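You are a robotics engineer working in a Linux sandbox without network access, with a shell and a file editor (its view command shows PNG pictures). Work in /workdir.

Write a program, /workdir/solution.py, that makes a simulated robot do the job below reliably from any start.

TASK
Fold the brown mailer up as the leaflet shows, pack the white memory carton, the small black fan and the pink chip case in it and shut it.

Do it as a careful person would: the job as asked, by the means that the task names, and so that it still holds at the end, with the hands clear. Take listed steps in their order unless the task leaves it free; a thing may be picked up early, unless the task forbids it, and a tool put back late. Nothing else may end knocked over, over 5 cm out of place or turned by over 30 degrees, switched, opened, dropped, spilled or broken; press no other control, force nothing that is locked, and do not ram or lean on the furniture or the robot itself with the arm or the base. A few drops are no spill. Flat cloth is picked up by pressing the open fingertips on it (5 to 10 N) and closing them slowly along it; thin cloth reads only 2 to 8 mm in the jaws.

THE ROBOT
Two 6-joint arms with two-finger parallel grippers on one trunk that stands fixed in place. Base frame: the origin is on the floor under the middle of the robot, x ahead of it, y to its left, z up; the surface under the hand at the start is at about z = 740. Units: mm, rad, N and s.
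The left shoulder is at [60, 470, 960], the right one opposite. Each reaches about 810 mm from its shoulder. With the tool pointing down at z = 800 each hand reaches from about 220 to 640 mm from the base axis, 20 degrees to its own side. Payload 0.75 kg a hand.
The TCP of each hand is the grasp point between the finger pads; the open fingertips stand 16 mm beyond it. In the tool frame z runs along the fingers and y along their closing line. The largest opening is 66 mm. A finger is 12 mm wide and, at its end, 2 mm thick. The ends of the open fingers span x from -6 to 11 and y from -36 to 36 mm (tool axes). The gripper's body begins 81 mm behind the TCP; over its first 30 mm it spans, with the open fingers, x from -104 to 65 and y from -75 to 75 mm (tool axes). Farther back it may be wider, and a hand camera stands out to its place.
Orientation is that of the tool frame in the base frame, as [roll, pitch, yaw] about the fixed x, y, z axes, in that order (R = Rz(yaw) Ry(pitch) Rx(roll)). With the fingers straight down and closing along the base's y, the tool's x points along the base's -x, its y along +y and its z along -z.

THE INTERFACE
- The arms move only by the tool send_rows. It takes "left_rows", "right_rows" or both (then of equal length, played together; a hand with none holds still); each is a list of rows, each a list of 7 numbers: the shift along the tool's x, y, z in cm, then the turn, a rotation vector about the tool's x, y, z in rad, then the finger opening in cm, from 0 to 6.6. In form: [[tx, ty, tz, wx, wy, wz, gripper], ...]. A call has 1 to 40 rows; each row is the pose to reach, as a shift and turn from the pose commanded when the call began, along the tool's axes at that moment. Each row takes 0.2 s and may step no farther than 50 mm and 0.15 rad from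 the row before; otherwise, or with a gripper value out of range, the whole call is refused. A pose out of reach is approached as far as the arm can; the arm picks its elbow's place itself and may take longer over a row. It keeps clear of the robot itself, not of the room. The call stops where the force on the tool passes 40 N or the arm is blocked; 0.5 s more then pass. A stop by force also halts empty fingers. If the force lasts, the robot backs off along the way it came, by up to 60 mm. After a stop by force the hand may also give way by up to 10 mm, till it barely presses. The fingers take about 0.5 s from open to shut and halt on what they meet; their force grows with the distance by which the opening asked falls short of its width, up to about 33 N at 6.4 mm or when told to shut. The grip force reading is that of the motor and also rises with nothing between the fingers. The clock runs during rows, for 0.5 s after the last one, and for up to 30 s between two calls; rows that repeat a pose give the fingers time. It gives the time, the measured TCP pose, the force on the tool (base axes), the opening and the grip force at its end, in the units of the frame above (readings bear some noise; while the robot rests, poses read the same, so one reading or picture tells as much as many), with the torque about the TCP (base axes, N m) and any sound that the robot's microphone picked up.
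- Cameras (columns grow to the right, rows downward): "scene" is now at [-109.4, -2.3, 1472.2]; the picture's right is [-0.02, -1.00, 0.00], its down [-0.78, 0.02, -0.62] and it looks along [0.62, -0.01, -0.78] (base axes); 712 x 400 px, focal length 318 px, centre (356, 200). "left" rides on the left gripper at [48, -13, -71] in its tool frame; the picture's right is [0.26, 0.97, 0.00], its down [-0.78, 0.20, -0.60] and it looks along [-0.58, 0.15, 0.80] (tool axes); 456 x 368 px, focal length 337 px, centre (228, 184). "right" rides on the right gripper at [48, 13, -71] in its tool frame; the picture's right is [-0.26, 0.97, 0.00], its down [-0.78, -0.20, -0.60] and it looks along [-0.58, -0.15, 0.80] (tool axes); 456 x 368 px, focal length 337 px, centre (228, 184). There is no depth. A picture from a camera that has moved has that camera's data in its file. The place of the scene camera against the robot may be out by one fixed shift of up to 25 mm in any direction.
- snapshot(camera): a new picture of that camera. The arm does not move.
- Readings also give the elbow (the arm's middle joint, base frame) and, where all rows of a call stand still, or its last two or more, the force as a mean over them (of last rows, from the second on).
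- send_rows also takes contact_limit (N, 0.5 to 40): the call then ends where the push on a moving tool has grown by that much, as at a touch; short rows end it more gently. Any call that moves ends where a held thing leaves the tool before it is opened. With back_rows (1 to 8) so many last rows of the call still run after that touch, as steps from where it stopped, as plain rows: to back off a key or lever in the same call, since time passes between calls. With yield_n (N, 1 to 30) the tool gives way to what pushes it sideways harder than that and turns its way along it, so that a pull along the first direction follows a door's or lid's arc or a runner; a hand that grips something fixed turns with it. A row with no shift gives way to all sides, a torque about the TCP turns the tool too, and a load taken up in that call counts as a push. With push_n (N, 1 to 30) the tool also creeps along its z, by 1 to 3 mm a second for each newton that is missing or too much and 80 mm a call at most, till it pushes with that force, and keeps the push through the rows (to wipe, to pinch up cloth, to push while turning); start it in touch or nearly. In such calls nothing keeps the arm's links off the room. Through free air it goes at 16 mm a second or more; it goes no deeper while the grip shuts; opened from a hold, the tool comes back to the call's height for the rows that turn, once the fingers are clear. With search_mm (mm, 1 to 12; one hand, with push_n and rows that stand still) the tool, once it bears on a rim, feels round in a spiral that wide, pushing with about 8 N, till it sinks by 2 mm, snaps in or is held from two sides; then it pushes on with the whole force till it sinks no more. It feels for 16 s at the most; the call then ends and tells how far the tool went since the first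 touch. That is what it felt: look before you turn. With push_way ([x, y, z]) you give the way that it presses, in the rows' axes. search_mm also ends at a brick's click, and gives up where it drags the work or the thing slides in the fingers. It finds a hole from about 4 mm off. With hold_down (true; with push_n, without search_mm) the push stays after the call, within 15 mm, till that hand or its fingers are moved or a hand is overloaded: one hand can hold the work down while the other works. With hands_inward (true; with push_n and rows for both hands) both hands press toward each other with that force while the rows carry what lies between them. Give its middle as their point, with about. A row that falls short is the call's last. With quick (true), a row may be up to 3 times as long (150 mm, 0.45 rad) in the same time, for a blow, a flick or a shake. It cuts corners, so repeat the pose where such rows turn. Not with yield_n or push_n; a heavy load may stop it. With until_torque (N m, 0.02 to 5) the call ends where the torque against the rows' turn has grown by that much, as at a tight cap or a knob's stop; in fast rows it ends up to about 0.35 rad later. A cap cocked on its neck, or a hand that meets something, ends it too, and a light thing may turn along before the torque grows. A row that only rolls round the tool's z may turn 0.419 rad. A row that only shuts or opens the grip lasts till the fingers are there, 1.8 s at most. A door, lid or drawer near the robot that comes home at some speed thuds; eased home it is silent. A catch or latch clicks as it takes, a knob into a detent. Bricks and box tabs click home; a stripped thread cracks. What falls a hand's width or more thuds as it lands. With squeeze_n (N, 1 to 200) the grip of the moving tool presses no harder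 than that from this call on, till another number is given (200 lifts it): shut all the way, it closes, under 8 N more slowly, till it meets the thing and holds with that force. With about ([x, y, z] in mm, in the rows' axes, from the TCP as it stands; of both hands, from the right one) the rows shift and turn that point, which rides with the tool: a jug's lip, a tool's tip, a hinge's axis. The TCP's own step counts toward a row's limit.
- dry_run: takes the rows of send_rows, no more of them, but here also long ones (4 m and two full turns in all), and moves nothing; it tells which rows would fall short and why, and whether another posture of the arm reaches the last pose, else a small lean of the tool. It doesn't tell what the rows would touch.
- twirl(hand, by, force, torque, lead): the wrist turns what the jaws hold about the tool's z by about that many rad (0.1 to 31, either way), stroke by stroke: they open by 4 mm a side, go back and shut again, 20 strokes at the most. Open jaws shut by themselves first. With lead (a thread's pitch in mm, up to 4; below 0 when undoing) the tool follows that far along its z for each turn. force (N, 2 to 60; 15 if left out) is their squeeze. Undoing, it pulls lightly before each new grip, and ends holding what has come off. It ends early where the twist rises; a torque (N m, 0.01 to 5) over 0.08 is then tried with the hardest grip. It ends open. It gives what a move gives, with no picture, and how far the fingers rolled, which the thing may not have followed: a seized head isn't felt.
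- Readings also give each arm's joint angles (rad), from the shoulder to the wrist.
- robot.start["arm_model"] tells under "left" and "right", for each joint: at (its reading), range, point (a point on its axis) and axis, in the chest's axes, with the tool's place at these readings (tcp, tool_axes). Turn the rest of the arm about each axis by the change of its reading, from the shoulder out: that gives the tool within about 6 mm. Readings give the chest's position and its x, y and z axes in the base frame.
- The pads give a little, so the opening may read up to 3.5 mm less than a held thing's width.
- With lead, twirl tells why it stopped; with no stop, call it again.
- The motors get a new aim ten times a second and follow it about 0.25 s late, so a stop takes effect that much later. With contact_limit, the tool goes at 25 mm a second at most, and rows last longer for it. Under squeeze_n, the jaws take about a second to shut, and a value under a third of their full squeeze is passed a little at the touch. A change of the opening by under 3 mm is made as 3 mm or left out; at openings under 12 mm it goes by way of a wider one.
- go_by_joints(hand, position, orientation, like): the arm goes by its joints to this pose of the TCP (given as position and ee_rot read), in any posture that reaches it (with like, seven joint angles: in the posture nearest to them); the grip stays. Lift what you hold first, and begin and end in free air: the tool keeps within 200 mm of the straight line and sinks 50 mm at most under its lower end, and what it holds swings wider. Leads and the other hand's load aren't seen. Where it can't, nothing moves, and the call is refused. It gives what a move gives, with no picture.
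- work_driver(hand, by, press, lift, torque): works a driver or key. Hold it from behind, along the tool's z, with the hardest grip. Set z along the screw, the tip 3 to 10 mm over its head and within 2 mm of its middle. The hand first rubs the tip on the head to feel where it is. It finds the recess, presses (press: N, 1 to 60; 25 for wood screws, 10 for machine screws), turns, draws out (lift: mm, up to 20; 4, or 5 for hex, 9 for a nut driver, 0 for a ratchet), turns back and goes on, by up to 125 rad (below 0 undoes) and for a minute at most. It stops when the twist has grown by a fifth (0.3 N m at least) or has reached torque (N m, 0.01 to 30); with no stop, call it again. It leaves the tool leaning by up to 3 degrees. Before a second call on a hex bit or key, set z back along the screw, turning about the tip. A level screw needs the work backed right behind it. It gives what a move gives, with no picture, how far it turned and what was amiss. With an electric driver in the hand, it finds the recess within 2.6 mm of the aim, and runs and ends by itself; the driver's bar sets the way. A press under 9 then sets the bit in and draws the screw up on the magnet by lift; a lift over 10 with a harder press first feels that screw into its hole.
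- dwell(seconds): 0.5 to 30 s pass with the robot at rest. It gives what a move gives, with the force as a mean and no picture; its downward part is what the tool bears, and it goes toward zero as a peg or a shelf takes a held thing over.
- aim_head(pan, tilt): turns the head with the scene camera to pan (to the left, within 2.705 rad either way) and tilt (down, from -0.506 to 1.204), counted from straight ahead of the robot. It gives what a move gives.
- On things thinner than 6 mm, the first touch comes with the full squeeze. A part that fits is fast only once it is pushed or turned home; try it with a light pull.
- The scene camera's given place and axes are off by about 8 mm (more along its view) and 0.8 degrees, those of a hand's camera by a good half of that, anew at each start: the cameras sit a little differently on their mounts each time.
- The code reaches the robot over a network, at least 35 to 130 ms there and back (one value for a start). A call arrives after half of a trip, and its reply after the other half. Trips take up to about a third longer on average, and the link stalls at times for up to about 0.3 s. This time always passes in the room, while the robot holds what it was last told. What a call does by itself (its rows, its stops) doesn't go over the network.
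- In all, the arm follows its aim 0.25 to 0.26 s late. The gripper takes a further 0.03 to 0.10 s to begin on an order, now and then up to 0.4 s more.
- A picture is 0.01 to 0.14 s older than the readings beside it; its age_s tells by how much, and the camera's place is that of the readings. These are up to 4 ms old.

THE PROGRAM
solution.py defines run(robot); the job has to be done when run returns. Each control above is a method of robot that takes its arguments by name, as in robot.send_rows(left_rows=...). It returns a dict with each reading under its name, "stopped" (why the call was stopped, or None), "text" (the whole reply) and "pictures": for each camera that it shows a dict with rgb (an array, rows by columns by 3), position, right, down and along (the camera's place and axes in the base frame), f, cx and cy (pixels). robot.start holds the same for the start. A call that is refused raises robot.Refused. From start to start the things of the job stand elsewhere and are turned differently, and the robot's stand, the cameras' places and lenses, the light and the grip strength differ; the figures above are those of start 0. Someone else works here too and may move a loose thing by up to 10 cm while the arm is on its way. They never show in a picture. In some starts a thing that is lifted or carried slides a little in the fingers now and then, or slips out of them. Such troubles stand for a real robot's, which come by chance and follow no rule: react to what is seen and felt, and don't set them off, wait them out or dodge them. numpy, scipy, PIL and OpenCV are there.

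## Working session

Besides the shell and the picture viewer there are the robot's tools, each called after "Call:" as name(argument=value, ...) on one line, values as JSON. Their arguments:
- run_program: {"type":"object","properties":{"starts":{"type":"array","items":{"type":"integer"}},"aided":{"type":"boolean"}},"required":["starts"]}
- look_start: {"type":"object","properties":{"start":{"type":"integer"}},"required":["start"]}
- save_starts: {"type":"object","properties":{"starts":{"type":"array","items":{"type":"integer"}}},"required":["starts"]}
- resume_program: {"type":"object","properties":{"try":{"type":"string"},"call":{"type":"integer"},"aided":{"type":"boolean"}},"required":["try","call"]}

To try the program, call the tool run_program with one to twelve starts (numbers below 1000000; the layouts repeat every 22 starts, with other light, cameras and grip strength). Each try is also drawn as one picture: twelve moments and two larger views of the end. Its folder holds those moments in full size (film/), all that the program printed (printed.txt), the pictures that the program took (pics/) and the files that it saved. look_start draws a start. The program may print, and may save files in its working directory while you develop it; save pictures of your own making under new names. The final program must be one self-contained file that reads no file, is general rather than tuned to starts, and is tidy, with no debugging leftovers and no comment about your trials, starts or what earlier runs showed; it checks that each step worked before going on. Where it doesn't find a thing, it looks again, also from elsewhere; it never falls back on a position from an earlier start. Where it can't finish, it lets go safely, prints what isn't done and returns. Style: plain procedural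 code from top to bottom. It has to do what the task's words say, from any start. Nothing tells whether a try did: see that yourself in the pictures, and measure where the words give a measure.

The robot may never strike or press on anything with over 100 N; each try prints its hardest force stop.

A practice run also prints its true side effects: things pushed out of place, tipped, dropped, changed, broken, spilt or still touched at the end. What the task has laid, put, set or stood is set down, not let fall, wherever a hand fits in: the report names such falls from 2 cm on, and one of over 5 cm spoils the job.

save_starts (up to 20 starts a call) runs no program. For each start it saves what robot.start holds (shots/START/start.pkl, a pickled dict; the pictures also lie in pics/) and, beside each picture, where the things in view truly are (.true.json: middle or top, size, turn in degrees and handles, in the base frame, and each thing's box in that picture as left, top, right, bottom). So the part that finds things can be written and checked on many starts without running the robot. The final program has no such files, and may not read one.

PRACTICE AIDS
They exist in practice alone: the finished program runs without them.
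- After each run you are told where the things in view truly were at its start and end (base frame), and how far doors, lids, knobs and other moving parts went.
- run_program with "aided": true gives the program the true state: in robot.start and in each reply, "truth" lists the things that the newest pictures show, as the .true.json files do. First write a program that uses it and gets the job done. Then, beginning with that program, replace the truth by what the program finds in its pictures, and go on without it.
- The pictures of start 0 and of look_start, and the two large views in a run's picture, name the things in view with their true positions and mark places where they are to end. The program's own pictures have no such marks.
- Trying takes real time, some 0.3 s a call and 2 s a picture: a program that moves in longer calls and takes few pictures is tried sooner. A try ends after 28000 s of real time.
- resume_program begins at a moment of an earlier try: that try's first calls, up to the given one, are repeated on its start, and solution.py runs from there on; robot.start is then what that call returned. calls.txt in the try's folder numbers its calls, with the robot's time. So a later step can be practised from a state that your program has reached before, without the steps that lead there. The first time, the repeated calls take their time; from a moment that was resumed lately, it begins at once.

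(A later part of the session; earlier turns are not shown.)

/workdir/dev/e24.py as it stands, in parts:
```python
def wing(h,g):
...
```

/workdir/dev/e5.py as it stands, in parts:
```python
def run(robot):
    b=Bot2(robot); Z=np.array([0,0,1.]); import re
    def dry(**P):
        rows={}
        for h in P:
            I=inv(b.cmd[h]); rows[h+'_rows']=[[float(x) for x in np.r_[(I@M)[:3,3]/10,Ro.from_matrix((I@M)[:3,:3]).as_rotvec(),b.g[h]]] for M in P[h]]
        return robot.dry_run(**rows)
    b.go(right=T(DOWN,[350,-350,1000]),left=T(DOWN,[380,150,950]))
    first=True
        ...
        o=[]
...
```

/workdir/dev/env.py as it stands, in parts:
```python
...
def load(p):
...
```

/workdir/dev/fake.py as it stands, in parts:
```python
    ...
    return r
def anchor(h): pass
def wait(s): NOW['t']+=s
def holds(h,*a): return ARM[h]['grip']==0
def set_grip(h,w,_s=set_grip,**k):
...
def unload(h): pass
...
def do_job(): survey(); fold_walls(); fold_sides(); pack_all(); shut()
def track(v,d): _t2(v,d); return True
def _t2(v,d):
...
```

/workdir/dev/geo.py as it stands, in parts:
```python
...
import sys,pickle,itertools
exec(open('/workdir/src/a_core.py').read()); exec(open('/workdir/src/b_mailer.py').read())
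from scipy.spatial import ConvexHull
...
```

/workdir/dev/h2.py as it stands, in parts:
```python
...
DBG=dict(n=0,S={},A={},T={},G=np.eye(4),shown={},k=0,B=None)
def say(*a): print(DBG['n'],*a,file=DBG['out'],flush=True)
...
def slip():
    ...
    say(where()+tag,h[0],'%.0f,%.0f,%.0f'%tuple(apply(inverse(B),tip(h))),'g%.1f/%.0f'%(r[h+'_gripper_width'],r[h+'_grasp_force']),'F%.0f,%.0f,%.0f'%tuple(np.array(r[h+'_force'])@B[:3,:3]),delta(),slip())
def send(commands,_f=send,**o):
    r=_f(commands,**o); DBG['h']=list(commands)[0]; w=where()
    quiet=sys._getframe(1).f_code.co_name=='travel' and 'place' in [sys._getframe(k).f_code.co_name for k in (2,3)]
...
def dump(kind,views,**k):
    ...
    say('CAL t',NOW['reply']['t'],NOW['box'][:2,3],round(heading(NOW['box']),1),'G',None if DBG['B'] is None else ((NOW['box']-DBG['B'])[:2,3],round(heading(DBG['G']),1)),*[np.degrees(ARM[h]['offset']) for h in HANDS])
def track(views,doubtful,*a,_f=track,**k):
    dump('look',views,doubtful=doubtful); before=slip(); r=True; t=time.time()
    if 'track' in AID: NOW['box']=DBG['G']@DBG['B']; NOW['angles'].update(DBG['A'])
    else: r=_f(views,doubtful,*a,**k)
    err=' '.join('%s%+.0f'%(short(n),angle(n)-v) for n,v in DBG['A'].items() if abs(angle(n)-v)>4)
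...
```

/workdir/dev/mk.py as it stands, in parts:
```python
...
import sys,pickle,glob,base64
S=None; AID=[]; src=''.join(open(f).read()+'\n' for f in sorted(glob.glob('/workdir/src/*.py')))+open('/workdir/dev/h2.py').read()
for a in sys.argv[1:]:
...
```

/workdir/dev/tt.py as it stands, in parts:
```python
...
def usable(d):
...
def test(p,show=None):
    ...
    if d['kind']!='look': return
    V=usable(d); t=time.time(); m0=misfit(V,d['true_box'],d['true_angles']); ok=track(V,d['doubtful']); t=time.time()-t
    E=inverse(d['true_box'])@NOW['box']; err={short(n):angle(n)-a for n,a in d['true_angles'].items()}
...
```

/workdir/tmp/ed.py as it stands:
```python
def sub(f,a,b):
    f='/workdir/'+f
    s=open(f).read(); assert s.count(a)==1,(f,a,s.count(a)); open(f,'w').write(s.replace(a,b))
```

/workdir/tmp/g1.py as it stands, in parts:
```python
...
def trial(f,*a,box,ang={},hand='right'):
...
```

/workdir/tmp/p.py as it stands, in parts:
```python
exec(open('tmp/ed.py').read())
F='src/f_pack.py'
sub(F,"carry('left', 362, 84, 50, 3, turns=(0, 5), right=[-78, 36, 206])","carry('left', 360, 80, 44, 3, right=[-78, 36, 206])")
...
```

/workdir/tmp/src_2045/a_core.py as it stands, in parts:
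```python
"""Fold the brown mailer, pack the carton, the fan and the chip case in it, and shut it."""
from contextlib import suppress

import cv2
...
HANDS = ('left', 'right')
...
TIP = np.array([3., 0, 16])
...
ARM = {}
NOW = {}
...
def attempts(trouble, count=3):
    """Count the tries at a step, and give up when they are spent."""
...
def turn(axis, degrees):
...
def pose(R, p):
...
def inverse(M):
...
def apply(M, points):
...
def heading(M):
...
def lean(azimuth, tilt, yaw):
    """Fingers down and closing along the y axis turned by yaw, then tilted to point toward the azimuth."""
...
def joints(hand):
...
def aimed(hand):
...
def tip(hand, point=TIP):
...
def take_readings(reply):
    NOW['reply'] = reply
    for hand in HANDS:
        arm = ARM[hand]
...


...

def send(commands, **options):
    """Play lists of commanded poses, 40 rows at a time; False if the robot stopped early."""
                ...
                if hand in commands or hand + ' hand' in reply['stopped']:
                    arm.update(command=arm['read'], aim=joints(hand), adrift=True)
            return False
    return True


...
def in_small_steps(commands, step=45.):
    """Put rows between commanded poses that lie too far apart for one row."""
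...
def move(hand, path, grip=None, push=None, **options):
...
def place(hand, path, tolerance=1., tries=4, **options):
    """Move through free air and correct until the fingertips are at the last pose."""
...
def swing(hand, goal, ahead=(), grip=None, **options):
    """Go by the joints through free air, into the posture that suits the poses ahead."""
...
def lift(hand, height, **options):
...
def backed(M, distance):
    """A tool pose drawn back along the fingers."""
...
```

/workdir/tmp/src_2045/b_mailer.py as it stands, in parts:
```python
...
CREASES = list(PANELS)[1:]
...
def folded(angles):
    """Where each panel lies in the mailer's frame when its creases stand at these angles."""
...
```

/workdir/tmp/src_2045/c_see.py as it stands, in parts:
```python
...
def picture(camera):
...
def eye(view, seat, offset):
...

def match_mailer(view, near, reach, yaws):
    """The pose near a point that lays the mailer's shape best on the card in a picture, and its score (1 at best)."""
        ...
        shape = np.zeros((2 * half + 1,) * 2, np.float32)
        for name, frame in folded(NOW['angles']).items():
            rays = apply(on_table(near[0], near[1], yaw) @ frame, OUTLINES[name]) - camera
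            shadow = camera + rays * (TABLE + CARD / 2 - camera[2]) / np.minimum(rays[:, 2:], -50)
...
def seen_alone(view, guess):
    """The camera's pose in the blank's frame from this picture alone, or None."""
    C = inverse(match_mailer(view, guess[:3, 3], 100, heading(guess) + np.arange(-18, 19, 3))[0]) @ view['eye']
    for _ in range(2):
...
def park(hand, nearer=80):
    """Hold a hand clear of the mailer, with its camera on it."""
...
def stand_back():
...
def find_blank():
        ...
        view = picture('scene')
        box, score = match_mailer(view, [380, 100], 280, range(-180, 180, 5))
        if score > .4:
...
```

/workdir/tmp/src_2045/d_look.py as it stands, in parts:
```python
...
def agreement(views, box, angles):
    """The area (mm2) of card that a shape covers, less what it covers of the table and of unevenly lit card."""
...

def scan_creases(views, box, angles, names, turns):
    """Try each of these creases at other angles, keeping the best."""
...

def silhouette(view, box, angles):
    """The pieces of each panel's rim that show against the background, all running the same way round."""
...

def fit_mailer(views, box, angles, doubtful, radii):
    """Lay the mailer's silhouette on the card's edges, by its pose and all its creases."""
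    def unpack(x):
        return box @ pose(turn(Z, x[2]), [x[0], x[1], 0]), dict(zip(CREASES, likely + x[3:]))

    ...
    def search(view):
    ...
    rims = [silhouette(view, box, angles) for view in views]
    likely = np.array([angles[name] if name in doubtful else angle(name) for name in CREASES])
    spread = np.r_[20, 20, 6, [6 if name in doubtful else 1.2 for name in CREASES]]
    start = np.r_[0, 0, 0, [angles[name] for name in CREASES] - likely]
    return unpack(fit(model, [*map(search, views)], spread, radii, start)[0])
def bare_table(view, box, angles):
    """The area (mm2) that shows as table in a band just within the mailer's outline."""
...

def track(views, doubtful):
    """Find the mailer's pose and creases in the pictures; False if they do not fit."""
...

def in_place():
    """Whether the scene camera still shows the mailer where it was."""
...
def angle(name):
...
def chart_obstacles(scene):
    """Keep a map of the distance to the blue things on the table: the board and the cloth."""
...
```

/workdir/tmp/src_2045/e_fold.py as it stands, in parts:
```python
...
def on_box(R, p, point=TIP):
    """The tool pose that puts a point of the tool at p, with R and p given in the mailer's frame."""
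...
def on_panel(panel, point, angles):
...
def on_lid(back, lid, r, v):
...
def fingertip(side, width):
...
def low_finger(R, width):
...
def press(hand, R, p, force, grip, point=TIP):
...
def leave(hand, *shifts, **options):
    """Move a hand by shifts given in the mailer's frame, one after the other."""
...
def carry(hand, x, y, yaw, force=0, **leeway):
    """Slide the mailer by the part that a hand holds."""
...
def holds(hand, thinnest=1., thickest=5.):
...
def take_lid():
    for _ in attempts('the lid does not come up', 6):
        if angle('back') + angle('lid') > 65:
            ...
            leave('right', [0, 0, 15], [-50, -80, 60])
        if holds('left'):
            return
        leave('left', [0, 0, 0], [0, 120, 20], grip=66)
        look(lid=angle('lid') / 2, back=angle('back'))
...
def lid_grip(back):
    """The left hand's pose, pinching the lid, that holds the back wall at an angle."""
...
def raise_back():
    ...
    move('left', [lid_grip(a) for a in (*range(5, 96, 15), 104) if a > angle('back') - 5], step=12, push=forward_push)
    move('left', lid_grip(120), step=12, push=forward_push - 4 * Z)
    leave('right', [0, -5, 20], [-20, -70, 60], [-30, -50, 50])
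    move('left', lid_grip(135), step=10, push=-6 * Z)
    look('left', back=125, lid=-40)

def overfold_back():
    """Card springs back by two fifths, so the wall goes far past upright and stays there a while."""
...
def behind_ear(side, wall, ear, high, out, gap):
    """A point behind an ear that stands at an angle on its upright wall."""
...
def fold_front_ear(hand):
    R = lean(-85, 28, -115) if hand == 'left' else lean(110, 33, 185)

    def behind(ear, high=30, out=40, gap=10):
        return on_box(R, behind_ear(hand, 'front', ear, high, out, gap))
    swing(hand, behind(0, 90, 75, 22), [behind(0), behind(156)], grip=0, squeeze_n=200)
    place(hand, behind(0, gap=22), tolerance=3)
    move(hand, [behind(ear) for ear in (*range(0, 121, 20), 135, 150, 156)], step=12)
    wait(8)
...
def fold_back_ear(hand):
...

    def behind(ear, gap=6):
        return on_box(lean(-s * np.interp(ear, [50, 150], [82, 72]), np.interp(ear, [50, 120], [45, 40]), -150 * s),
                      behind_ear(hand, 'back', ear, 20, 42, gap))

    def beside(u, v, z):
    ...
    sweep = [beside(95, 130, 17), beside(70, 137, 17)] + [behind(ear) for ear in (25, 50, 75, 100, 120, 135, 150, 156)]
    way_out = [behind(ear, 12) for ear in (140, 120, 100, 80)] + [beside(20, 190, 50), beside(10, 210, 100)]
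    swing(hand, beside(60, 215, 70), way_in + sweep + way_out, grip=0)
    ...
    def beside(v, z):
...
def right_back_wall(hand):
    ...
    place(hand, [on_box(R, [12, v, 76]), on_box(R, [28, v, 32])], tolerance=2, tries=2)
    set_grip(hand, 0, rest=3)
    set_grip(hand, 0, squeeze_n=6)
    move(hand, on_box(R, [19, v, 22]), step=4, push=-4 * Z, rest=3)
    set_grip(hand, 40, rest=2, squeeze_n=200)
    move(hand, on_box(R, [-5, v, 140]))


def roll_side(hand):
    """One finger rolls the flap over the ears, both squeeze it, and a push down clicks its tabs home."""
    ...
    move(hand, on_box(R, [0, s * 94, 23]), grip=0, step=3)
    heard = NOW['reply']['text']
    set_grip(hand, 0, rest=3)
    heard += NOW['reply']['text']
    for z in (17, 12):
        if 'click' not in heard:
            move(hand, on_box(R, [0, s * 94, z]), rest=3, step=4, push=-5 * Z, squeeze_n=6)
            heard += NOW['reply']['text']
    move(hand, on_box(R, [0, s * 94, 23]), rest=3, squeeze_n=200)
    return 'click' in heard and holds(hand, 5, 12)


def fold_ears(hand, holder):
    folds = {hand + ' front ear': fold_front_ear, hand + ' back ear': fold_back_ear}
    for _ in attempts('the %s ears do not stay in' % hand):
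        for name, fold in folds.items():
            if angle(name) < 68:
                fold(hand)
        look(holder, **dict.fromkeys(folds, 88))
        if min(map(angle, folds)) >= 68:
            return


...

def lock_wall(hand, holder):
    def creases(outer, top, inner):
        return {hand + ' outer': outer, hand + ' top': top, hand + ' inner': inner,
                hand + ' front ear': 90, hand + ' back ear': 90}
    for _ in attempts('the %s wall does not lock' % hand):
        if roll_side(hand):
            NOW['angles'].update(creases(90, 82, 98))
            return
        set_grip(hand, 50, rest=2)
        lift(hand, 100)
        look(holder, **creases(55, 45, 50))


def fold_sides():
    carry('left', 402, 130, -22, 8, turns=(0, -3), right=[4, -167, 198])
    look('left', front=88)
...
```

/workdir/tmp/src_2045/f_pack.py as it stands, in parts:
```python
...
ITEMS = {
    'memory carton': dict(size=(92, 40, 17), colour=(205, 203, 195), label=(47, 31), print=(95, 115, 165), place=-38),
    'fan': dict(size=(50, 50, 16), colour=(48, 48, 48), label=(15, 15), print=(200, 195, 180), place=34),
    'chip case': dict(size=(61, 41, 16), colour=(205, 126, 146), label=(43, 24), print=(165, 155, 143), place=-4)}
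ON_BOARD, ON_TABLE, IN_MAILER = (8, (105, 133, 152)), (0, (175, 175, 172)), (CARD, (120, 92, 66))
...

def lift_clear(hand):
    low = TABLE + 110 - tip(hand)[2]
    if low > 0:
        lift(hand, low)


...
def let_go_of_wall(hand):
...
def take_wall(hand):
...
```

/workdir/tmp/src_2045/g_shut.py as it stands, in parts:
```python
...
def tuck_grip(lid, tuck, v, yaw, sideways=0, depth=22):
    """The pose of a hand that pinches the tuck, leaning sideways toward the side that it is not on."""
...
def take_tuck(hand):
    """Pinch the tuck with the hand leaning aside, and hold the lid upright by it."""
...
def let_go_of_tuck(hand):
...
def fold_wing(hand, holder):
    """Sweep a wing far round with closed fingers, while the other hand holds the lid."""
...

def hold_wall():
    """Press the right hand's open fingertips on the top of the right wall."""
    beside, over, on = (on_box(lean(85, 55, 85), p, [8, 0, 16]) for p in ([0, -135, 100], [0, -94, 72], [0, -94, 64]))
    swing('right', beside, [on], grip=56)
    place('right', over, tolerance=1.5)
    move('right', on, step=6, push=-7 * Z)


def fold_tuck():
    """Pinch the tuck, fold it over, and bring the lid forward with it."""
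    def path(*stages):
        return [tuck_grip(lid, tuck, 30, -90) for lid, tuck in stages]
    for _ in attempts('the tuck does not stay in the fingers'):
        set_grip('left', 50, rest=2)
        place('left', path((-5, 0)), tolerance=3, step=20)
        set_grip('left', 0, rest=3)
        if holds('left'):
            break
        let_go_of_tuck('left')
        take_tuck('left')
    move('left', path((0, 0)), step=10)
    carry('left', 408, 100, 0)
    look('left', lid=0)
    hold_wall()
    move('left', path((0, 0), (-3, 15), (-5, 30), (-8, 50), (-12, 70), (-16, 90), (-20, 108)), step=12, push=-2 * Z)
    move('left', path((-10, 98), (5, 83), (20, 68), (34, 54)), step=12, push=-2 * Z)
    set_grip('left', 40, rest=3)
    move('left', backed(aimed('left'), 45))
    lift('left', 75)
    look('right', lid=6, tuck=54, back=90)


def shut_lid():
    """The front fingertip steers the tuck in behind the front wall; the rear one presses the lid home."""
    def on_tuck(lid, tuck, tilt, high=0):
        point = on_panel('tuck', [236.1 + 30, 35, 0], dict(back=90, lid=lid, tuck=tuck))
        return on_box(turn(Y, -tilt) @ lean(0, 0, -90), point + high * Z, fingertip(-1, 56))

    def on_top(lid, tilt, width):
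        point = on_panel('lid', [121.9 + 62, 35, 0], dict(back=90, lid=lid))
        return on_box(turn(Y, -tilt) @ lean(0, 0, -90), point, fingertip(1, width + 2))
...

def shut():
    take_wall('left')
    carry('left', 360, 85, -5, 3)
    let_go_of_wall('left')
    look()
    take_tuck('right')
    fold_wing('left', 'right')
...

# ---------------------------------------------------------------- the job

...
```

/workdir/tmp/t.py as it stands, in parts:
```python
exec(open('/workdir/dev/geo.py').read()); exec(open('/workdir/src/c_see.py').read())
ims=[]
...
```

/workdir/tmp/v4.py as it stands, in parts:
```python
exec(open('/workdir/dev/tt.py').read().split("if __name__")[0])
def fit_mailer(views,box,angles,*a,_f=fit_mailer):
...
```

```bash
cd /workdir && cat > tmp/p1.py <<'E'
exec(open('/workdir/tmp/ed.py').read())
# ---- core: spurious stops, clicks
sub('src/a_core.py','''from contextlib import suppress
''','''import re
from contextlib import suppress
''')
sub('src/a_core.py','''    NOW['reply'] = reply
''','''    NOW.update(reply=reply, clicks=NOW.get('clicks', 0) + reply.get('text', '').count('click'))
''')
sub('src/a_core.py','''                    arm.update(command=arm['read'], aim=joints(hand), adrift=True)
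            return False
    return True
''','''                    arm.update(command=arm['read'], adrift=True)
            row = re.search(r'row (\\d+).*left the tool', reply['stopped'])
            if row and all(ARM[hand]['grip'] for hand in commands):
                # Open fingers hold nothing: they only lost touch with the card.
                rest = {hand: poses[first + int(row[1]):] or poses[-1:] for hand, poses in commands.items()}
                if resumes:
                    return send(in_small_steps(rest, 15), resumes - 1, **options)
            for hand, arm in ARM.items():
                if arm['command'] is arm['read']:
                    arm['aim'] = joints(hand)
            return False
    return True
''')
sub('src/a_core.py','def send(commands, **options):','def send(commands, resumes=2, **options):')
# ---- tracker
sub('src/c_see.py','''def match_mailer(view, near, reach, yaws):''','''def match_mailer(view, near, reach, yaws, angles):''')
sub('src/c_see.py','''        for name, frame in folded(NOW['angles']).items():
            rays''','''        for name, frame in folded(angles).items():
            rays''')
sub('src/c_see.py','''heading(guess) + np.arange(-18, 19, 3))[0])''','''heading(guess) + np.arange(-18, 19, 3), {})[0])''')
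sub('src/c_see.py','''280, range(-180, 180, 5))''','''280, range(-180, 180, 5), {})''')
s=open('/workdir/src/d_look.py').read()
a=s.index('def scan_creases'); b=s.index('def silhouette')
s=s[:a]+'''def scan_creases(views, box, angles, likely, names, turns):
    """Try each of these creases at other angles, keeping the best."""
    for name in sorted(names, key=CREASES.index):
        trials = [{**angles, name: angles[name] + turned} for turned in turns]
        if name == 'back':
            trials += [{**trial, 'lid': angles['lid'] - turned} for trial, turned in zip(trials, turns)]
        trials = [trial for trial in trials if trial[name] <= max(angles[name], 150 if name == 'back' else 106)]
        angles = max(trials, key=lambda trial: agreement(views, box, trial) - 4 * abs(trial[name] - likely[name]))
    return angles


'''+s[b:]
s=s.replace('def fit_mailer(views, box, angles, doubtful, radii):','def fit_mailer(views, box, angles, likely, doubtful, radii):')
s=s.replace("dict(zip(CREASES, likely + x[3:]))","dict(zip(CREASES, middle + x[3:]))")
s=s.replace("likely = np.array([angles[name] if name in doubtful else angle(name) for name in CREASES])","middle = np.array([(angles if name in doubtful else likely)[name] for name in CREASES])")
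s=s.replace("for name in CREASES] - likely]","for name in CREASES] - middle]")
a=s.index('def track('); b=s.index('def in_place')
s=s[:a]+'''def fit_from(views, likely, doubtful):
    """The mailer's pose and creases that fit the pictures best, starting from likely angles."""
    box = NOW['box']
    for reach, turned in ((128, 36), (24, 6)):
        found = match_mailer(views[-1], box[:3, 3], reach, heading(box) + np.arange(-turned, turned + 1, 3), likely)[0]
        box = max((box, found), key=lambda box: agreement(views, box, likely))
    box, angles = fit_mailer(views, box, likely, likely, doubtful, (8, 5))
    for turns, radii in ((range(-90, 91, 6), (5, 3)), (range(-6, 7, 2), (3, 2))):
        box, angles = fit_mailer(views, box, scan_creases(views, box, angles, likely, doubtful, turns), likely, doubtful, radii)
    return box, angles


def track(views, expected, doubtful):
    """Find the mailer in the pictures, be its creases as expected, as before or halfway; False if nothing fits."""
    changes = {name: likely - angle(name) for name, likely in expected.items()}
    fits = []
    for share in (1, .5, 0) if any(abs(change) > 30 for change in changes.values()) else (1,):
        likely = {name: angle(name) + share * changes.get(name, 0) for name in CREASES}
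        box, angles = fit_from(views, likely, doubtful)
        if np.mean([bare_table(view, box, angles) for view in views]) < 600:
            fits.append((agreement(views, box, angles) + 400 * share, box, angles))
    if fits:
        _, NOW['box'], NOW['angles'] = max(fits, key=lambda entry: entry[0])
    return bool(fits)


def look(holder=None, **expected):
    """Bring the mailer's pose and its creases up to date; the creases just worked on come with their likely angles."""
    expected = {name.replace('_', ' '): angle for name, angle in expected.items()}
    free = [hand for hand in HANDS if hand != holder]
    for attempt in attempts('the mailer does not look as it should'):
        for hand in free:
            park(hand, (80, 30, 130)[attempt])
        views = [picture(camera) for camera in (*free, 'scene')]
        if track(views, expected, CREASES if attempt == 2 else list(expected)):
            chart_obstacles(views[-1])
            return


'''+s[b:]
open('/workdir/src/d_look.py','w').write(s)
# ---- harness
s=open('/workdir/dev/h2.py').read()
s=s.replace("def send(commands,_f=send,**o):\n    r=_f(commands,**o)","def send(commands,*a,_f=send,**o):\n    r=_f(commands,*a,**o)")
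s=s.replace("def track(views,doubtful,*a,_f=track,**k):\n    dump('look',views,doubtful=doubtful)","def track(views,expected,doubtful,*a,_f=track,**k):\n    dump('look',views,doubtful=doubtful,expected=expected)").replace("r=_f(views,doubtful,*a,**k)","r=_f(views,expected,doubtful,*a,**k)")
open('/workdir/dev/h2.py','w').write(s)
s=open('/workdir/dev/tt.py').read()
s=s.replace("    V=usable(d);","""    if 'expected' not in d:
        d['expected']={n:angle(n) for n in d['doubtful']} if len(d['doubtful'])<15 else None; k=int(p[-7:-4])
        if d['expected'] is None: return
        if k>1: prev=pickle.load(open(p[:-7]+'%03d.pkl'%(k-1),'rb'))['true_angles']; NOW['angles'].update({n:prev.get(n,0) for n in d['doubtful']})
    V=usable(d);""").replace("track(V,d['doubtful'])","track(V,d['expected'],d['doubtful'])")
open('/workdir/dev/tt.py','w').write(s)
E
python3 tmp/p1.py && export OMP_NUM_THREADS=1 && nproc && time python3 dev/tt.py "071_start1*" 071_start5 071_start3 071_start7 > tmp/tt1.txt; awk '{big=0; for(i=8;i<=NF;i++){ if (match($i,/[+-][0-9]+$/)) { v=substr($i,RSTART+1)+0; if(v>9) big=1 } } if (big || $2=="False" || $3*$3+$4*$4>12) print}' tmp/tt1.txt | cut -c1-150
```

```text
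1
1_10:15 True 1.4 1.6 -0.1 m26/436 2.1s Ro-42 Rb-5 Rt-11 Rf-8 v2 t0
1_10:16 True 2.3 1.3 0.2 m424/234 0.7s Ro-42 Rb-5 Rt-11 fw+4 Rf-7 v2 t0
1_10:19 True 1.5 0.2 0.0 m19/191 2.2s lid+3 Lb-3 Lo-43 v2 t0
1_11:22 True 1.2 1.1 0.7 m0/450 2.1s Ro-41 Rt-11 v2 t0
1_11:23 True 0.2 0.1 0.5 m6/72 0.6s fw+3 Ro-42 Rt-11 v2 t0
1_11:26 True 0.8 -1.5 0.4 m0/217 2.1s Lo-42 Lt-9 v2 t0
1_11:27 True 1.6 -1.1 -0.1 m17/23 2.9s Li-52 Lt+25 v2 t0
1_13:14 True -1.1 0.9 -0.2 m358/513 2.2s Ro+11 Lb-4 Rt-7 Rw+4 v2 t0
1_13:15 True -0.6 0.6 -0.3 m249/25 2.2s Ro+11 Lb-4 Rt-60 Rw+4 v2 t0
1_13:16 True -1.1 0.5 0.2 m329/43 2.2s Ro+12 Lb-4 Rt-48 Rw+4 v2 t0
1_15:12 True 1.2 0.8 0.1 m10/407 2.2s Ro-42 Rf-5 Rt-13 v2 t0
1_15:13 True 1.4 0.1 -0.4 m14/117 0.6s fw+3 Ro-42 Rf-5 Rt-12 v2 t0
1_15:16 True 1.9 -2.0 0.8 m9/291 2.2s Lo-42 v2 t0
1_17:15 True 0.1 1.4 0.9 m0/527 2.2s Ro-42 Rt-11 Rf-6 v2 t0
1_17:16 True 0.9 1.1 0.3 m4/65 0.7s Ro-42 Rt-11 Rf-6 fw+5 v2 t0
1_17:19 True 2.5 0.4 0.1 m0/173 2.1s Lt-9 Lo-43 Lw+3 v2 t0
1_17:20 True 1.9 -0.2 0.3 m0/4 2.8s Li-51 Lt+26 Lf+8 v2 t0
1_17:36 True 1.9 3.0 0.6 m55/27 0.7s Ro-3 Rw-4 tk-4 v2 t0
1_17:39 True 1.4 3.4 1.2 m23/3 3.1s Rw-3 tk+8 v3 t0
1_17:41 True 2.2 3.8 0.5 m0/7 3.1s Ro-4 Rt-7 Rf+6 Lt-15 Lo+13 tk-3 Lf-5 v3 t0
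1_17:42 True 2.2 4.5 1.0 m0/51 3.1s Ro-4 Rt-7 Rf+6 Lt-15 Lo+13 Lf-5 v3 t0
1_5:12 True 0.7 1.9 0.5 m0/593 2.3s Rt-13 Ro-42 Rb-3 Rf-7 v2 t0
1_5:13 True 1.6 0.3 0.7 m6/153 0.7s Rt-13 Ro-42 Rb-3 Rf-7 fw+6 Lb-3 v2 t0
1_5:16 True 0.9 -0.4 0.8 m0/210 2.2s Lo-43 v2 t0
1_3:18 True 0.6 -0.7 0.4 m99/515 2.2s fw-7 Ro-40 Rf-4 Rt-12 v2 t0
1_3:19 True 0.4 -0.2 -0.2 m5/24 0.7s Ro-42 Rt-11 v2 t0
1_3:22 True 0.2 -1.0 -0.0 m10/259 2.2s Lo-43 v2 t0
1_3:40 True -0.8 0.3 -0.0 m0/0 3.3s Rw-19 tk+8 v3 t0
1_3:41 True 0.1 0.5 0.2 m0/0 1.0s Rw-30 tk+11 v3 t0
1_7:15 True 2.1 0.2 1.0 m10/487 2.3s Rb-4 Ro-40 Rw+3 Rt-11 Lb-5 v2 t0
1_7:16 True 2.7 0.4 0.8 m0/211 0.7s Rb-4 Ro-41 Rw+3 Rt-11 Lb-5 v2 t0
1_7:17 False 3.7 -0.6 -0.2 m947/508 3.1s bw-4 Rb+4 Rt-68 Lb-5 Ri-99 abs-6 v2 t1
1_7:19 True 1.7 5.1 -0.3 m76/208 3.0s Rb+6 Ro-6 Rt+21 Lb-5 Ri-25 tk+4 v2 t1
1_7:20 True 1.9 4.2 0.3 m97/228 2.9s Rb+4 Ro-5 Rt+23 Lb-5 fw-3 Ri-32 tk+4 v2 t1
real	3m25.694s
user	6m43.548s
sys	0m1.591s
```

```bash
cd /workdir && cat > tmp/p2.py <<'E'
exec(open('/workdir/tmp/ed.py').read())
F='src/e_fold.py'
sub(F,"attempts('the lid does not come up', 6)","attempts('the lid does not come up', 12)")
sub(F,'''    move('left', lid_grip(120), step=12, push=forward_push - 4 * Z)
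''','''    for force in (6, 10, 14, 18):
        move('left', lid_grip(122), step=12, push=forward_push - force * Z, rest=2)
        if NOW['reply']['left_force'][2] > 8:
            break
''')
sub(F,'''    move('left', lid_grip(135), step=10, push=-6 * Z)
    look('left', back=125, lid=-40)''','''    move('left', lid_grip(135), step=10, push=-force * Z)
    look('left', back=132, lid=-52)''')
sub(F,'''            if holds('left'):
                overfold_back()
''','''        if angle('back') > 115 and holds('left'):
            overfold_back()
''')
sub(F,'''    R = lean(-85, 28, -115) if hand == 'left' else lean(110, 33, 185)
''','''    R, end = (lean(-85, 28, -115), 153) if hand == 'left' else (lean(110, 33, 185), 164)
''')
sub(F,"[behind(0), behind(156)], grip=0","[behind(0), behind(end)], grip=0")
sub(F,"for ear in (*range(0, 121, 20), 135, 150, 156)], step=12)","for ear in (*range(0, 121, 20), 135, 150, end)], step=12)")
sub(F,'''    def behind(ear, gap=6):''','''    def behind(ear, gap=6, out=42):''')
sub(F,"behind_ear(hand, 'back', ear, 20, 42, gap))","behind_ear(hand, 'back', ear, 20, out, gap))")
sub(F,"way_out = [behind(ear, 12) for ear in (140, 120, 100, 80)] + [beside(20, 190, 50), beside(10, 210, 100)]",
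      "way_out = [behind(140, 12), behind(120, 12, 38), behind(100, 12, 33), behind(80, 12, 33), beside(26, 190, 50), beside(10, 210, 100)]")
sub(F,'''    heard = NOW['reply']['text']
    set_grip(hand, 0, rest=3)
    heard += NOW['reply']['text']
    for z in (17, 12):
        if 'click' not in heard:
            move(hand, on_box(R, [0, s * 94, z]), rest=3, step=4, push=-5 * Z, squeeze_n=6)
            heard += NOW['reply']['text']
    move(hand, on_box(R, [0, s * 94, 23]), rest=3, squeeze_n=200)
    return 'click' in heard and holds(hand, 5, 12)
''','''    set_grip(hand, 0, rest=3)
    for z in (17, 12):
        if NOW['clicks'] < 2:
            move(hand, on_box(R, [0, s * 94, z]), rest=3, step=4, push=-5 * Z, squeeze_n=6)
    move(hand, on_box(R, [0, s * 94, 23]), rest=3, squeeze_n=200)
''')
sub(F,'''    for _ in attempts('the %s ears do not stay in' % hand):
        for name, fold in folds.items():
            if angle(name) < 68:
                fold(hand)
        look(holder, **dict.fromkeys(folds, 88))
        if min(map(angle, folds)) >= 68:
            return
''','''    for attempt in attempts('the %s ears do not stay in' % hand, 4):
        for name, fold in folds.items():
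            if angle(name) < 84:
                fold(hand)
        look(holder, **dict.fromkeys(folds, 92))
        if min(map(angle, folds)) >= 81 - 2 * attempt:
            return
''')
s=open('/workdir/'+F).read(); a=s.index('def lock_wall'); b=s.index('def fold_sides')
s=s[:a]+'''def lock_wall(hand, holder):
    """Roll a side flap in until both its tabs have clicked; the hand keeps its grip on the finished wall."""
    locked = {hand + ' outer': 90, hand + ' top': 82, hand + ' inner': 98, hand + ' front ear': 90, hand + ' back ear': 90}
    NOW['clicks'] = 0
    for _ in attempts('the %s wall does not lock' % hand, 4):
        roll_side(hand)
        if NOW['clicks'] >= 2 and holds(hand, 5, 12):
            NOW['angles'].update(locked)
            return
        set_grip(hand, 50, rest=2)
        lift(hand, 100)
        look(holder, **locked)


'''+s[b:]; open('/workdir/'+F,'w').write(s)

G='src/g_shut.py'
s=open('/workdir/'+G).read(); a=s.index('def hold_wall'); b=s.index('# ---------------------------------------------------------------- the job')
s=s[:a]+'''def hold_wall():
    """Nudge the mailer with the right fingertips to know where its wall is, then press on its top, clear of the wing."""
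    corner = [-1.7, 0, 16]

    def fingertips(v, z):
        return on_box(lean(90, 70, 90), [0, v, z], corner)
    swing('right', fingertips(-160, 110), [fingertips(-93, 58)], grip=56, squeeze_n=200)
    place('right', [fingertips(-125, 66), fingertips(-112, 59)], tolerance=2)
    move('right', fingertips(-93, 59), step=3, rest=2)
    NOW['box'] = NOW['box'] @ pose(np.eye(3), Y * (apply(inverse(NOW['box']), tip('right', corner))[1] + 99.6))
    move('right', [fingertips(-106, 60), fingertips(-106, 88)], step=10)
    place('right', fingertips(-93.5, 83), step=6)
    move('right', fingertips(-93.5, 74), step=4, push=-7 * Z)


def leave_wall():
    leave('right', [0, -6, 16], [0, -100, 50])


def fold_tuck():
    """Pinch the tuck, fold it over, and bring the lid forward with it."""
    def path(*stages):
        return [tuck_grip(lid, tuck, 30, -90) for lid, tuck in stages]
    grip, = path((angle('back') + angle('lid') - 88, angle('tuck')))
    swing('left', backed(grip, 75), path((0, 0), (-20, 108), (34, 54)), grip=50, squeeze_n=200)
    place('left', grip, tolerance=3)
    set_grip('left', 0, rest=3)
    if holds('left'):
        move('left', path((0, 0), (-3, 15), (-5, 30), (-8, 50), (-12, 70), (-16, 90), (-20, 108)), step=12, push=-2 * Z)
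        move('left', path((-10, 98), (5, 83), (20, 68), (34, 54)), step=12, push=-2 * Z)
    set_grip('left', 40, rest=3)
    move('left', backed(aimed('left'), 45))
    lift('left', 75)
    look('right', lid=6, tuck=54)


def steer_lid():
    """The front fingertip steers the tuck in behind the front wall; the rear one presses the lid down."""
    def on_tuck(lid, tuck, tilt, high=0):
        point = on_panel('tuck', [236.1 + 30, 35, 0], dict(back=90, lid=lid, tuck=tuck))
        return on_box(turn(Y, -tilt) @ lean(0, 0, -90), point + high * Z, fingertip(-1, 56))

    def on_top(lid, tilt, width):
        point = on_panel('lid', [121.9 + 62, 35, 0], dict(back=90, lid=lid))
        return on_box(turn(Y, -tilt) @ lean(0, 0, -90), point, fingertip(1, width + 2))
    lid, tuck = angle('back') + angle('lid') - 90, angle('tuck')
    stages = ((lid, tuck, 0), (16, tuck + 16, 0), (28, 90, 0), (40, 108, 0), (50, 115, 5), (60, 115, 10), (68, 115, 15))
    path = [on_tuck(max(lid, stage), max(tuck, bend), tilt) for stage, bend, tilt in stages]
    swing('left', on_tuck(lid, tuck, 10, 42), path, grip=54, squeeze_n=200)
    place('left', on_tuck(lid, tuck, 0, 10), tolerance=2)
    move('left', path, step=8)
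    if (tip('left') - apply(path[-1], TIP))[2] < 10:
        move('left', on_top(69, 12, 54), step=8)
        move('left', on_top(70, 0, 66), grip=66, step=8)
        move('left', [on_top(lid, 0, 66) for lid in (78, 85, 91)], step=5, push=-4 * Z, rest=3)
        lift('left', 70)
    else:
        move('left', [*path[-2::-1], on_tuck(lid, tuck, 10, 42)], step=15)


def press_lid(force):
    """Press the lid down near its front edge."""
    top = on_panel('lid', [215, 0, 0], NOW['angles'])
    R = lean(-55, 20, -55)
    swing('left', on_box(R, top + 65 * Z), [on_box(R, [top[0], 0, 64])], grip=50, squeeze_n=200)
    move('left', [on_box(R, top + 8 * Z), on_box(R, [top[0], 0, 64])], step=8, push=-force * Z, rest=4)
    lift('left', 70)


def bring_by_wall(x, y, yaw):
    take_wall('left')
    carry('left', x, y, yaw, 3)
    let_go_of_wall('left')
    look()


def shut():
    bring_by_wall(360, 85, -5)
    take_tuck('right')
    fold_wing('left', 'right')
    let_go_of_tuck('right')
    take_tuck('left')
    fold_wing('right', 'left')
    carry('left', 412, 96, 0)
    let_go_of_tuck('left')
    for attempt in attempts('the lid does not shut', 5):
        if angle('back') + angle('lid') > 155 and angle('tuck') > 80:
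            press_lid(6 + 2 * attempt)
        else:
            hold_wall()
            if angle('tuck') < 35:
                fold_tuck()
            if angle('tuck') >= 35:
                steer_lid()
            leave_wall()
        look(lid=90, tuck=90, back=90)
        if angle('back') + angle('lid') > 177.5 and angle('tuck') > 75:
            return


'''+s[b:]
s=s.replace('''        lift_clear(hand)


def survey''','''        lift_clear(hand)
    stand_back()


def survey''')
s=s.replace('''def bring_by_wall(x, y, yaw):
    take_wall('left')
    carry('left', x, y, yaw, 3)
    let_go_of_wall('left')
    look()


def shut():
    bring_by_wall(360, 85, -5)
''','''def shut():
    take_wall('left')
    carry('left', 360, 85, -5, 3)
    let_go_of_wall('left')
    look()
''')
open('/workdir/'+G,'w').write(s)
P='src/f_pack.py'
sub(P,"place=-38)","place=-39)"); sub(P,"place=34)","place=32)"); sub(P,"place=-4)}","place=-5.5)}")
s=open('/workdir/'+P).read(); s=s.replace("[6, -4, ","[6, -5.5, "); open('/workdir/'+P,'w').write(s)
E
python3 tmp/p2.py; sed -n 60,200p dev/fake.py; grep -h "LOOK.*\(shut_lid\|press_lid\)" runs/071_start{0,2,8,10,11,3}/out.txt | cut -c1-150; grep -h "shut_lid:14" runs/071*/out.txt | cut -c1-60 | head -3
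```

```text
def raise_back(_r=raise_back): _r(); NOW['box']=NOW['box']@pose(np.eye(3),[-24,0,0])
_pic=picture
def picture(c): return None
def near_edge(v,_n=near_edge):
    e=_n(_pic('scene')); POSES.append(int(e)); return e
def chart_obstacles(v,_c=chart_obstacles): pass
def calibrate(): stand_back()
def match_item(v,name,near,reach,*a):
    t=[t for t in TH if name in t['name']][0]; return pose(turn(Z,t['yaw']),[*t['centre'][:2],748]),1
def carry(h,*a,_c=carry,**k): _c(h,*a,**k); POSES.append((*NOW['box'][:2,3].round().astype(int).tolist(),round(heading(NOW['box']))))
def choose_grip(name,item,_c=choose_grip):
    t,g=_c(name,item); M=item@pose(turn(Z,t),np.zeros(3)); m=posture_for('right',[raised(M@g,80),M@g])[1]+posture_for('right',way_into_box(name,g))[1]; POSES.append((name[0],round(np.degrees(np.arccos(-g[2,2]))),round(m))); return t,g
class R0:
    def snapshot(s,camera): return S
for n in [int(a) for a in sys.argv[1:] if a[0]!='-']:
    S=pickle.load(open(f'/workdir/shots/{n}/start.pkl','rb')); NOW.clear(); connect(R0(),S); SEEN.clear(); POSES=[]
    TH=json.load(open(sorted(glob.glob(f'/workdir/shots/{n}/pics/*scene*.true.json'))[0]))['things']
    m=[t for t in TH if t['name']=='brown mailer'][0]; NOW['box']=BOX(*m['centre'][:2],wrapped(m['yaw']+90)); NOW['t']=0; NOW['reply']=dict(text='click')
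    chart_obstacles.__defaults__[0](_pic('scene'))
    try: do_job()
    except GiveUp as e:
        import traceback; print('GIVEUP',e,[f.name for f in traceback.extract_tb(sys.exc_info()[2])][2:])
    print(n,'t',round(NOW['t']),str(POSES).replace(' ',''))
    for k,(v,t) in SEEN.items(): print('   ',*k,t)
519 LOOK 35 shut_lid:20 t1026 (410,103,-3) was box1,2,-1,t0 lid=90 tk=92 bw=91 | err box-2,2,-1,t0  True 1s
597 LOOK 40 shut_lid:20 t1176 (407,102,-1) was  lid=90 tk=92 bw=90 | err   True 1s
555 LOOK 37 shut_lid:20 t1064 (402,101,-3) was  lid=90 tk=92 bw=91 | err box-2,1,0,t0 Rw+13 True 1s
549 LOOK 37 shut_lid:20 t1083 (410,103,-1) was  lid=91 tk=90 bw=92 | err box-2,-1,0,t0  True 1s
672 LOOK 45 shut_lid:20 t1274 (410,100,-4) was box4,0,-3,t0 lid=90 tk=92 bw=91 | err   True 1s
588 LOOK 40 shut_lid:20 t1158 (400,106,-1) was  lid=83 tk=104 bw=90 | err  Rw-19 tk+8 True 1s
595 LOOK 41 press_lid:10 t1171 (406,101,0) was box7,-5,1,t0 lid=86 bw=90 | err  Rw-30 tk+11 True 1s
509 shut_lid:14 l -25,35,80 g54.3/1 F3,-6,-1 lid=72 tk=103 b
539 shut_lid:14 l -22,32,85 g54.6/1 F3,-6,-0 lid=68 Rw=91 tk
662 shut_lid:14 l -20,33,85 g54.1/1 F5,-7,-1 lid=68 tk=102 b
```

```bash
cd /workdir && export OMP_NUM_THREADS=1 && python3 - <<'E'
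exec(open('/workdir/tmp/ed.py').read())
sub('src/g_shut.py',"[2] < 10:","[2] < 5.5:")
sub('dev/fake.py',"def track(v,d): _t2(v,d); return True","def track(v,e,d): NOW['angles'].update(e); _t2(v,d); return True")
sub('dev/fake.py',"NOW['reply']=dict(text='click')","NOW['reply']=dict(text='click',left_force=[0,0,10])")
sub('dev/fake.py',"def anchor(h): pass","def anchor(h): pass\ndef roll_side(h,_r=roll_side): _r(h); NOW['clicks']=2")
E
time bash dev/fakeall.sh -f
```

```text
GIVEUP a place is out of reach of the left hand [shut, fold_tuck, swing]
0 t 690 [240,(285,180,-3),(396,184,-15),(368,184,-8),(415,180,-23),(402,178,-22),(m,13,0),(f,18,0),(c,13,0),(412,96,0)]
GIVEUP a place is out of reach of the left hand [shut, fold_tuck, swing]
1 t 659 [243,(m,13,0),(f,18,0),(c,13,0),(412,96,0)]
GIVEUP a place is out of reach of the left hand [shut, fold_tuck, swing]
2 t 698 [276,(296,140,-3),(406,160,-15),(m,13,0),(f,18,0),(c,13,0),(412,96,0)]
GIVEUP a place is out of reach of the left hand [shut, fold_tuck, swing]
3 t 691 [240,(m,13,0),(f,18,0),(c,13,0),(412,96,0)]
GIVEUP a place is out of reach of the left hand [shut, fold_tuck, swing]
4 t 695 [246,(m,13,0),(f,18,0),(c,13,0),(412,96,0)]
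GIVEUP a place is out of reach of the left hand [shut, fold_tuck, swing]
5 t 675 [243,(m,13,0),(f,18,0),(c,13,0),(412,96,0)]
GIVEUP a place is out of reach of the left hand [shut, fold_tuck, swing]
6 t 702 [246,(m,13,0),(f,18,0),(c,13,0),(412,96,0)]
GIVEUP a place is out of reach of the left hand [shut, fold_tuck, swing]
7 t 676 [240,(415,148,-23),(m,13,0),(f,18,0),(c,13,0),(412,96,0)]
GIVEUP a place is out of reach of the left hand [shut, fold_tuck, swing]
8 t 698 [240,(m,13,0),(f,18,0),(c,23,0),(412,96,0)]
GIVEUP a place is out of reach of the left hand [shut, fold_tuck, swing]
9 t 700 [243,(285,180,-3),(396,224,-15),(368,224,-8),(415,172,-33),(402,194,-25),(345,116,0),(365,113,-5),(350,96,44),(m,13,0),(f,23,0),(c,18,0),(360,109,-5),(412,128,0)]
GIVEUP a place is out of reach of the left hand [shut, fold_tuck, swing]
10 t 698 [243,(405,140,-23),(m,13,0),(f,18,0),(c,13,0),(412,96,0)]
GIVEUP a place is out of reach of the left hand [shut, fold_tuck, swing]
11 t 656 [240,(m,13,0),(f,18,0),(c,13,0),(412,96,0)]
GIVEUP a place is out of reach of the left hand [shut, fold_tuck, swing]
12 t 706 [240,(275,92,-3),(386,104,-15),(405,84,-23),(392,114,-22),(m,13,0),(f,18,0),(c,13,0),(412,96,0)]
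GIVEUP a place is out of reach of the left hand [shut, fold_tuck, swing]
13 t 657 [243,(402,138,-22),(m,13,0),(f,18,0),(c,13,0),(412,96,0)]
GIVEUP a place is out of reach of the left hand [shut, fold_tuck, swing]
14 t 698 [285,(305,156,-3),(415,160,-15),(m,13,0),(f,18,0),(c,13,0),(412,96,0)]
GIVEUP a place is out of reach of the left hand [shut, fold_tuck, swing]
15 t 700 [240,(m,13,0),(f,18,0),(c,13,0),(412,96,0)]
GIVEUP a place is out of reach of the left hand [shut, fold_tuck, swing]
16 t 701 [243,(285,204,-3),(396,224,-15),(368,224,-8),(415,172,-33),(392,186,-25),(355,100,0),(360,96,44),(m,13,0),(f,23,0),(c,18,0),(360,93,-5),(412,96,0)]
GIVEUP a place is out of reach of the left hand [shut, fold_tuck, swing]
17 t 683 [243,(m,13,0),(f,18,0),(c,13,0),(412,96,0)]
GIVEUP a place is out of reach of the left hand [shut, fold_tuck, swing]
18 t 695 [246,(285,148,-3),(396,176,-15),(368,176,-8),(415,140,-28),(402,130,-25),(m,13,0),(f,18,0),(c,13,0),(412,96,0)]
GIVEUP a place is out of reach of the left hand [shut, fold_tuck, swing]
19 t 728 [243,(285,116,-3),(396,184,-15),(415,100,-23),(402,114,-22),(m,13,0),(f,18,0),(c,13,0),(412,96,0)]
crease_front<fold_walls<do_job right plate 2:  7 7
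crease_front<fold_walls<do_job right table 2:  29 29
drag<drag<take_lid left hand 1:  13
drag<drag<take_lid right plate 1:  13
drag<drag<take_lid right table 2:  28 19
fold_back_ear<fold_ears<fold_sides left table 20:  29 29 29 29 29 29 29
fold_back_ear<fold_ears<fold_sides right table 20:  23 27 27 27 27 27 27
fold_front_ear<fold_ears<fold_sides right plate 2:  14 13
hold_wall<shut<do_job right table 20:  24 24 24 24 24 24 24
pack<pack_all<do_job right plate 1:  12
pick<pack<pack_all right plate 1:  9
press<hold_down<crease_front right plate 1:  14
press<hold_down<crease_front right table 2:  19 19
press<hold_down<drag right table 2:  28 19
press<hold_down<raise_back right table 2:  19 19
press<hold_down<take_lid right table 20:  25 25 25 25 25 25 25
set_grip<set_grip<pick right plate 1:  9
stand_lid_up<take_lid<fold_walls left hand 20:  13 13 14 13 13 13 13
take_front<fold_walls<do_job left jump 18:  0.60 0.55 0.55 0.55 0.55 0.55 0.55
take_front<fold_walls<do_job left plate 1:  14
real	2m17.082s
user	4m30.582s
sys	0m0.357s
```

```bash
cd /workdir && export OMP_NUM_THREADS=1 && python3 - <<'E'
exec(open('/workdir/tmp/ed.py').read())
sub('src/g_shut.py',"""    grip, = path((angle('back') + angle('lid') - 88, angle('tuck')))
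    swing('left', backed(grip, 75), path((0, 0), (-20, 108), (34, 54)), grip=50, squeeze_n=200)
    place('left', grip, tolerance=3)
""","""    way_in = [tuck_grip(angle('back') + angle('lid') - 88, angle('tuck'), 30, -90, sideways) for sideways in (40, 0)]
    swing('left', backed(way_in[0], 85), way_in + path((-20, 108), (34, 54)), grip=56, squeeze_n=200)
    place('left', way_in, tolerance=3, step=20)
""")
sub('src/g_shut.py',"carry('left', 412, 96, 0)","carry('left', 408, 96, 0)")
E
python3 dev/fake.py -f 0 9 12 | grep -v "^    (*'*\(crease\|drag\|fold_back\|press<\|stand\|take_front\)" | cut -c1-200
```

```text
GIVEUP a place is out of reach of the left hand ['shut', 'fold_tuck', 'swing']
0 t 690 [240,(285,180,-3),(396,184,-15),(368,184,-8),(415,180,-23),(402,178,-22),(355,92,0),(365,105,-5),(360,80,44),('m',13,0),('f',18,0),('c',13,0),(360,85,-5),(408,96,0)]
    hold_wall<shut<do_job right table 24
9 t 750 [243,(285,180,-3),(396,224,-15),(368,224,-8),(415,172,-33),(402,194,-25),(345,116,0),(365,113,-5),(350,96,44),('m',13,0),('f',23,0),('c',18,0),(360,109,-5),(408,128,0)]
    hold_wall<shut<do_job right table 24
    fold_tuck<shut<do_job left jump 0.38 q5 1.72
    swing<park<look left tuck (-10, 'f+')
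GIVEUP a place is out of reach of the left hand ['shut', 'fold_tuck', 'swing']
12 t 706 [240,(275,92,-3),(386,104,-15),(368,160,-8),(405,84,-23),(392,114,-22),(355,92,0),(365,105,-5),(360,80,44),('m',13,0),('f',18,0),('c',13,0),(360,85,-5),(408,96,0)]
    fold_front_ear<fold_ears<fold_sides right plate 14
    hold_wall<shut<do_job right table 24
```

```bash
cd /workdir && export OMP_NUM_THREADS=1 && python3 - <<'E'
exec(open('/workdir/tmp/ed.py').read())
sub('src/g_shut.py',"""    way_in = [tuck_grip(angle('back') + angle('lid') - 88, angle('tuck'), 30, -90, sideways) for sideways in (40, 0)]
""","""    lid = angle('back') + angle('lid') - 88
    way_in = [tuck_grip(lid, max(angle('tuck'), -lid), 30, -90, sideways) for sideways in (40, 0)]
""")
sub('src/g_shut.py',"""    set_grip('left', 0, rest=3)
    if holds('left'):
        move('left', path((0, 0), (-3, 15),""","""    set_grip('left', 0, rest=3)
    if holds('left'):
        move('left', path((-3, 15),""")
E
python3 dev/fake.py -f 0 9 | grep -v "^    (*'*\(crease\|drag\|fold_back\|press<\|stand\|take_front\)" | cut -c1-200
cat > dev/e27.py <<'E'
def crack_lid():
    k=int(NOW.setdefault('variant',int(abs(ARM['left']['zero'][0])*1e4+abs(ARM['left']['offset'][3])*1e5)%4))
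    step,bias,squeeze=[(10,0,10),(4,6,16),(10,6,16),(7,0,10)][k]
    R = lean(199, 4, 109)
    press('left', R, [225.5, 114.6, -3], 2, 66, low_finger(R, 66))
    unload('left')
    set_grip('left', 42, rest=3, squeeze_n=10)
    arc = ((1, 86, 9), (4, 83, 13), (10, 82, 17), (18, 84, 21), (26, 84, 25), (34, 84, 25), (42, 85, 25), (50, 86, 25))
    if k==3: arc=((1, 86, 10), (4, 83, 18), (10, 82, 26), (18, 83, 30), (26, 84, 30), (34, 84, 28), (42, 85, 25), (50, 86, 25))
    a0=DBG['A'].get('lid',0)
    move('left', [on_box(lean(199, tilt, 109), on_lid(0, lid, r-bias*np.interp(lid,[1,10,26,42],[0,1,1,0]), np.interp(lid, [15, 45], [107, 110])) - Z, low_finger(R, 32))
                  for lid, r, tilt in arc], grip=32, step=step, rest=0, squeeze_n=squeeze)
    say('TRIAL',k,'rest %.1f'%a0,'-> %.1f'%DBG['A'].get('lid',0),slip())
    lift('left', 35)
    look('right', lid=16, back=0)
E
python3 dev/mk.py e27
```

```text
0 t 739 [240,(285,180,-3),(396,184,-15),(368,184,-8),(415,180,-23),(402,178,-22),(355,92,0),(365,105,-5),(360,80,44),('m',13,0),('f',18,0),('c',13,0),(360,85,-5),(408,96,0)]
    hold_wall<shut<do_job right table 24
    swing<park<look left tuck (-10, 'f+')
    swing<park<look left left wing (14, 'f+')
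9 t 749 [243,(285,180,-3),(396,224,-15),(368,224,-8),(415,172,-33),(402,194,-25),(345,116,0),(365,113,-5),(350,96,44),('m',13,0),('f',23,0),('c',18,0),(360,109,-5),(408,128,0)]
    hold_wall<shut<do_job right table 24
    swing<park<look left tuck (-10, 'f+')
```

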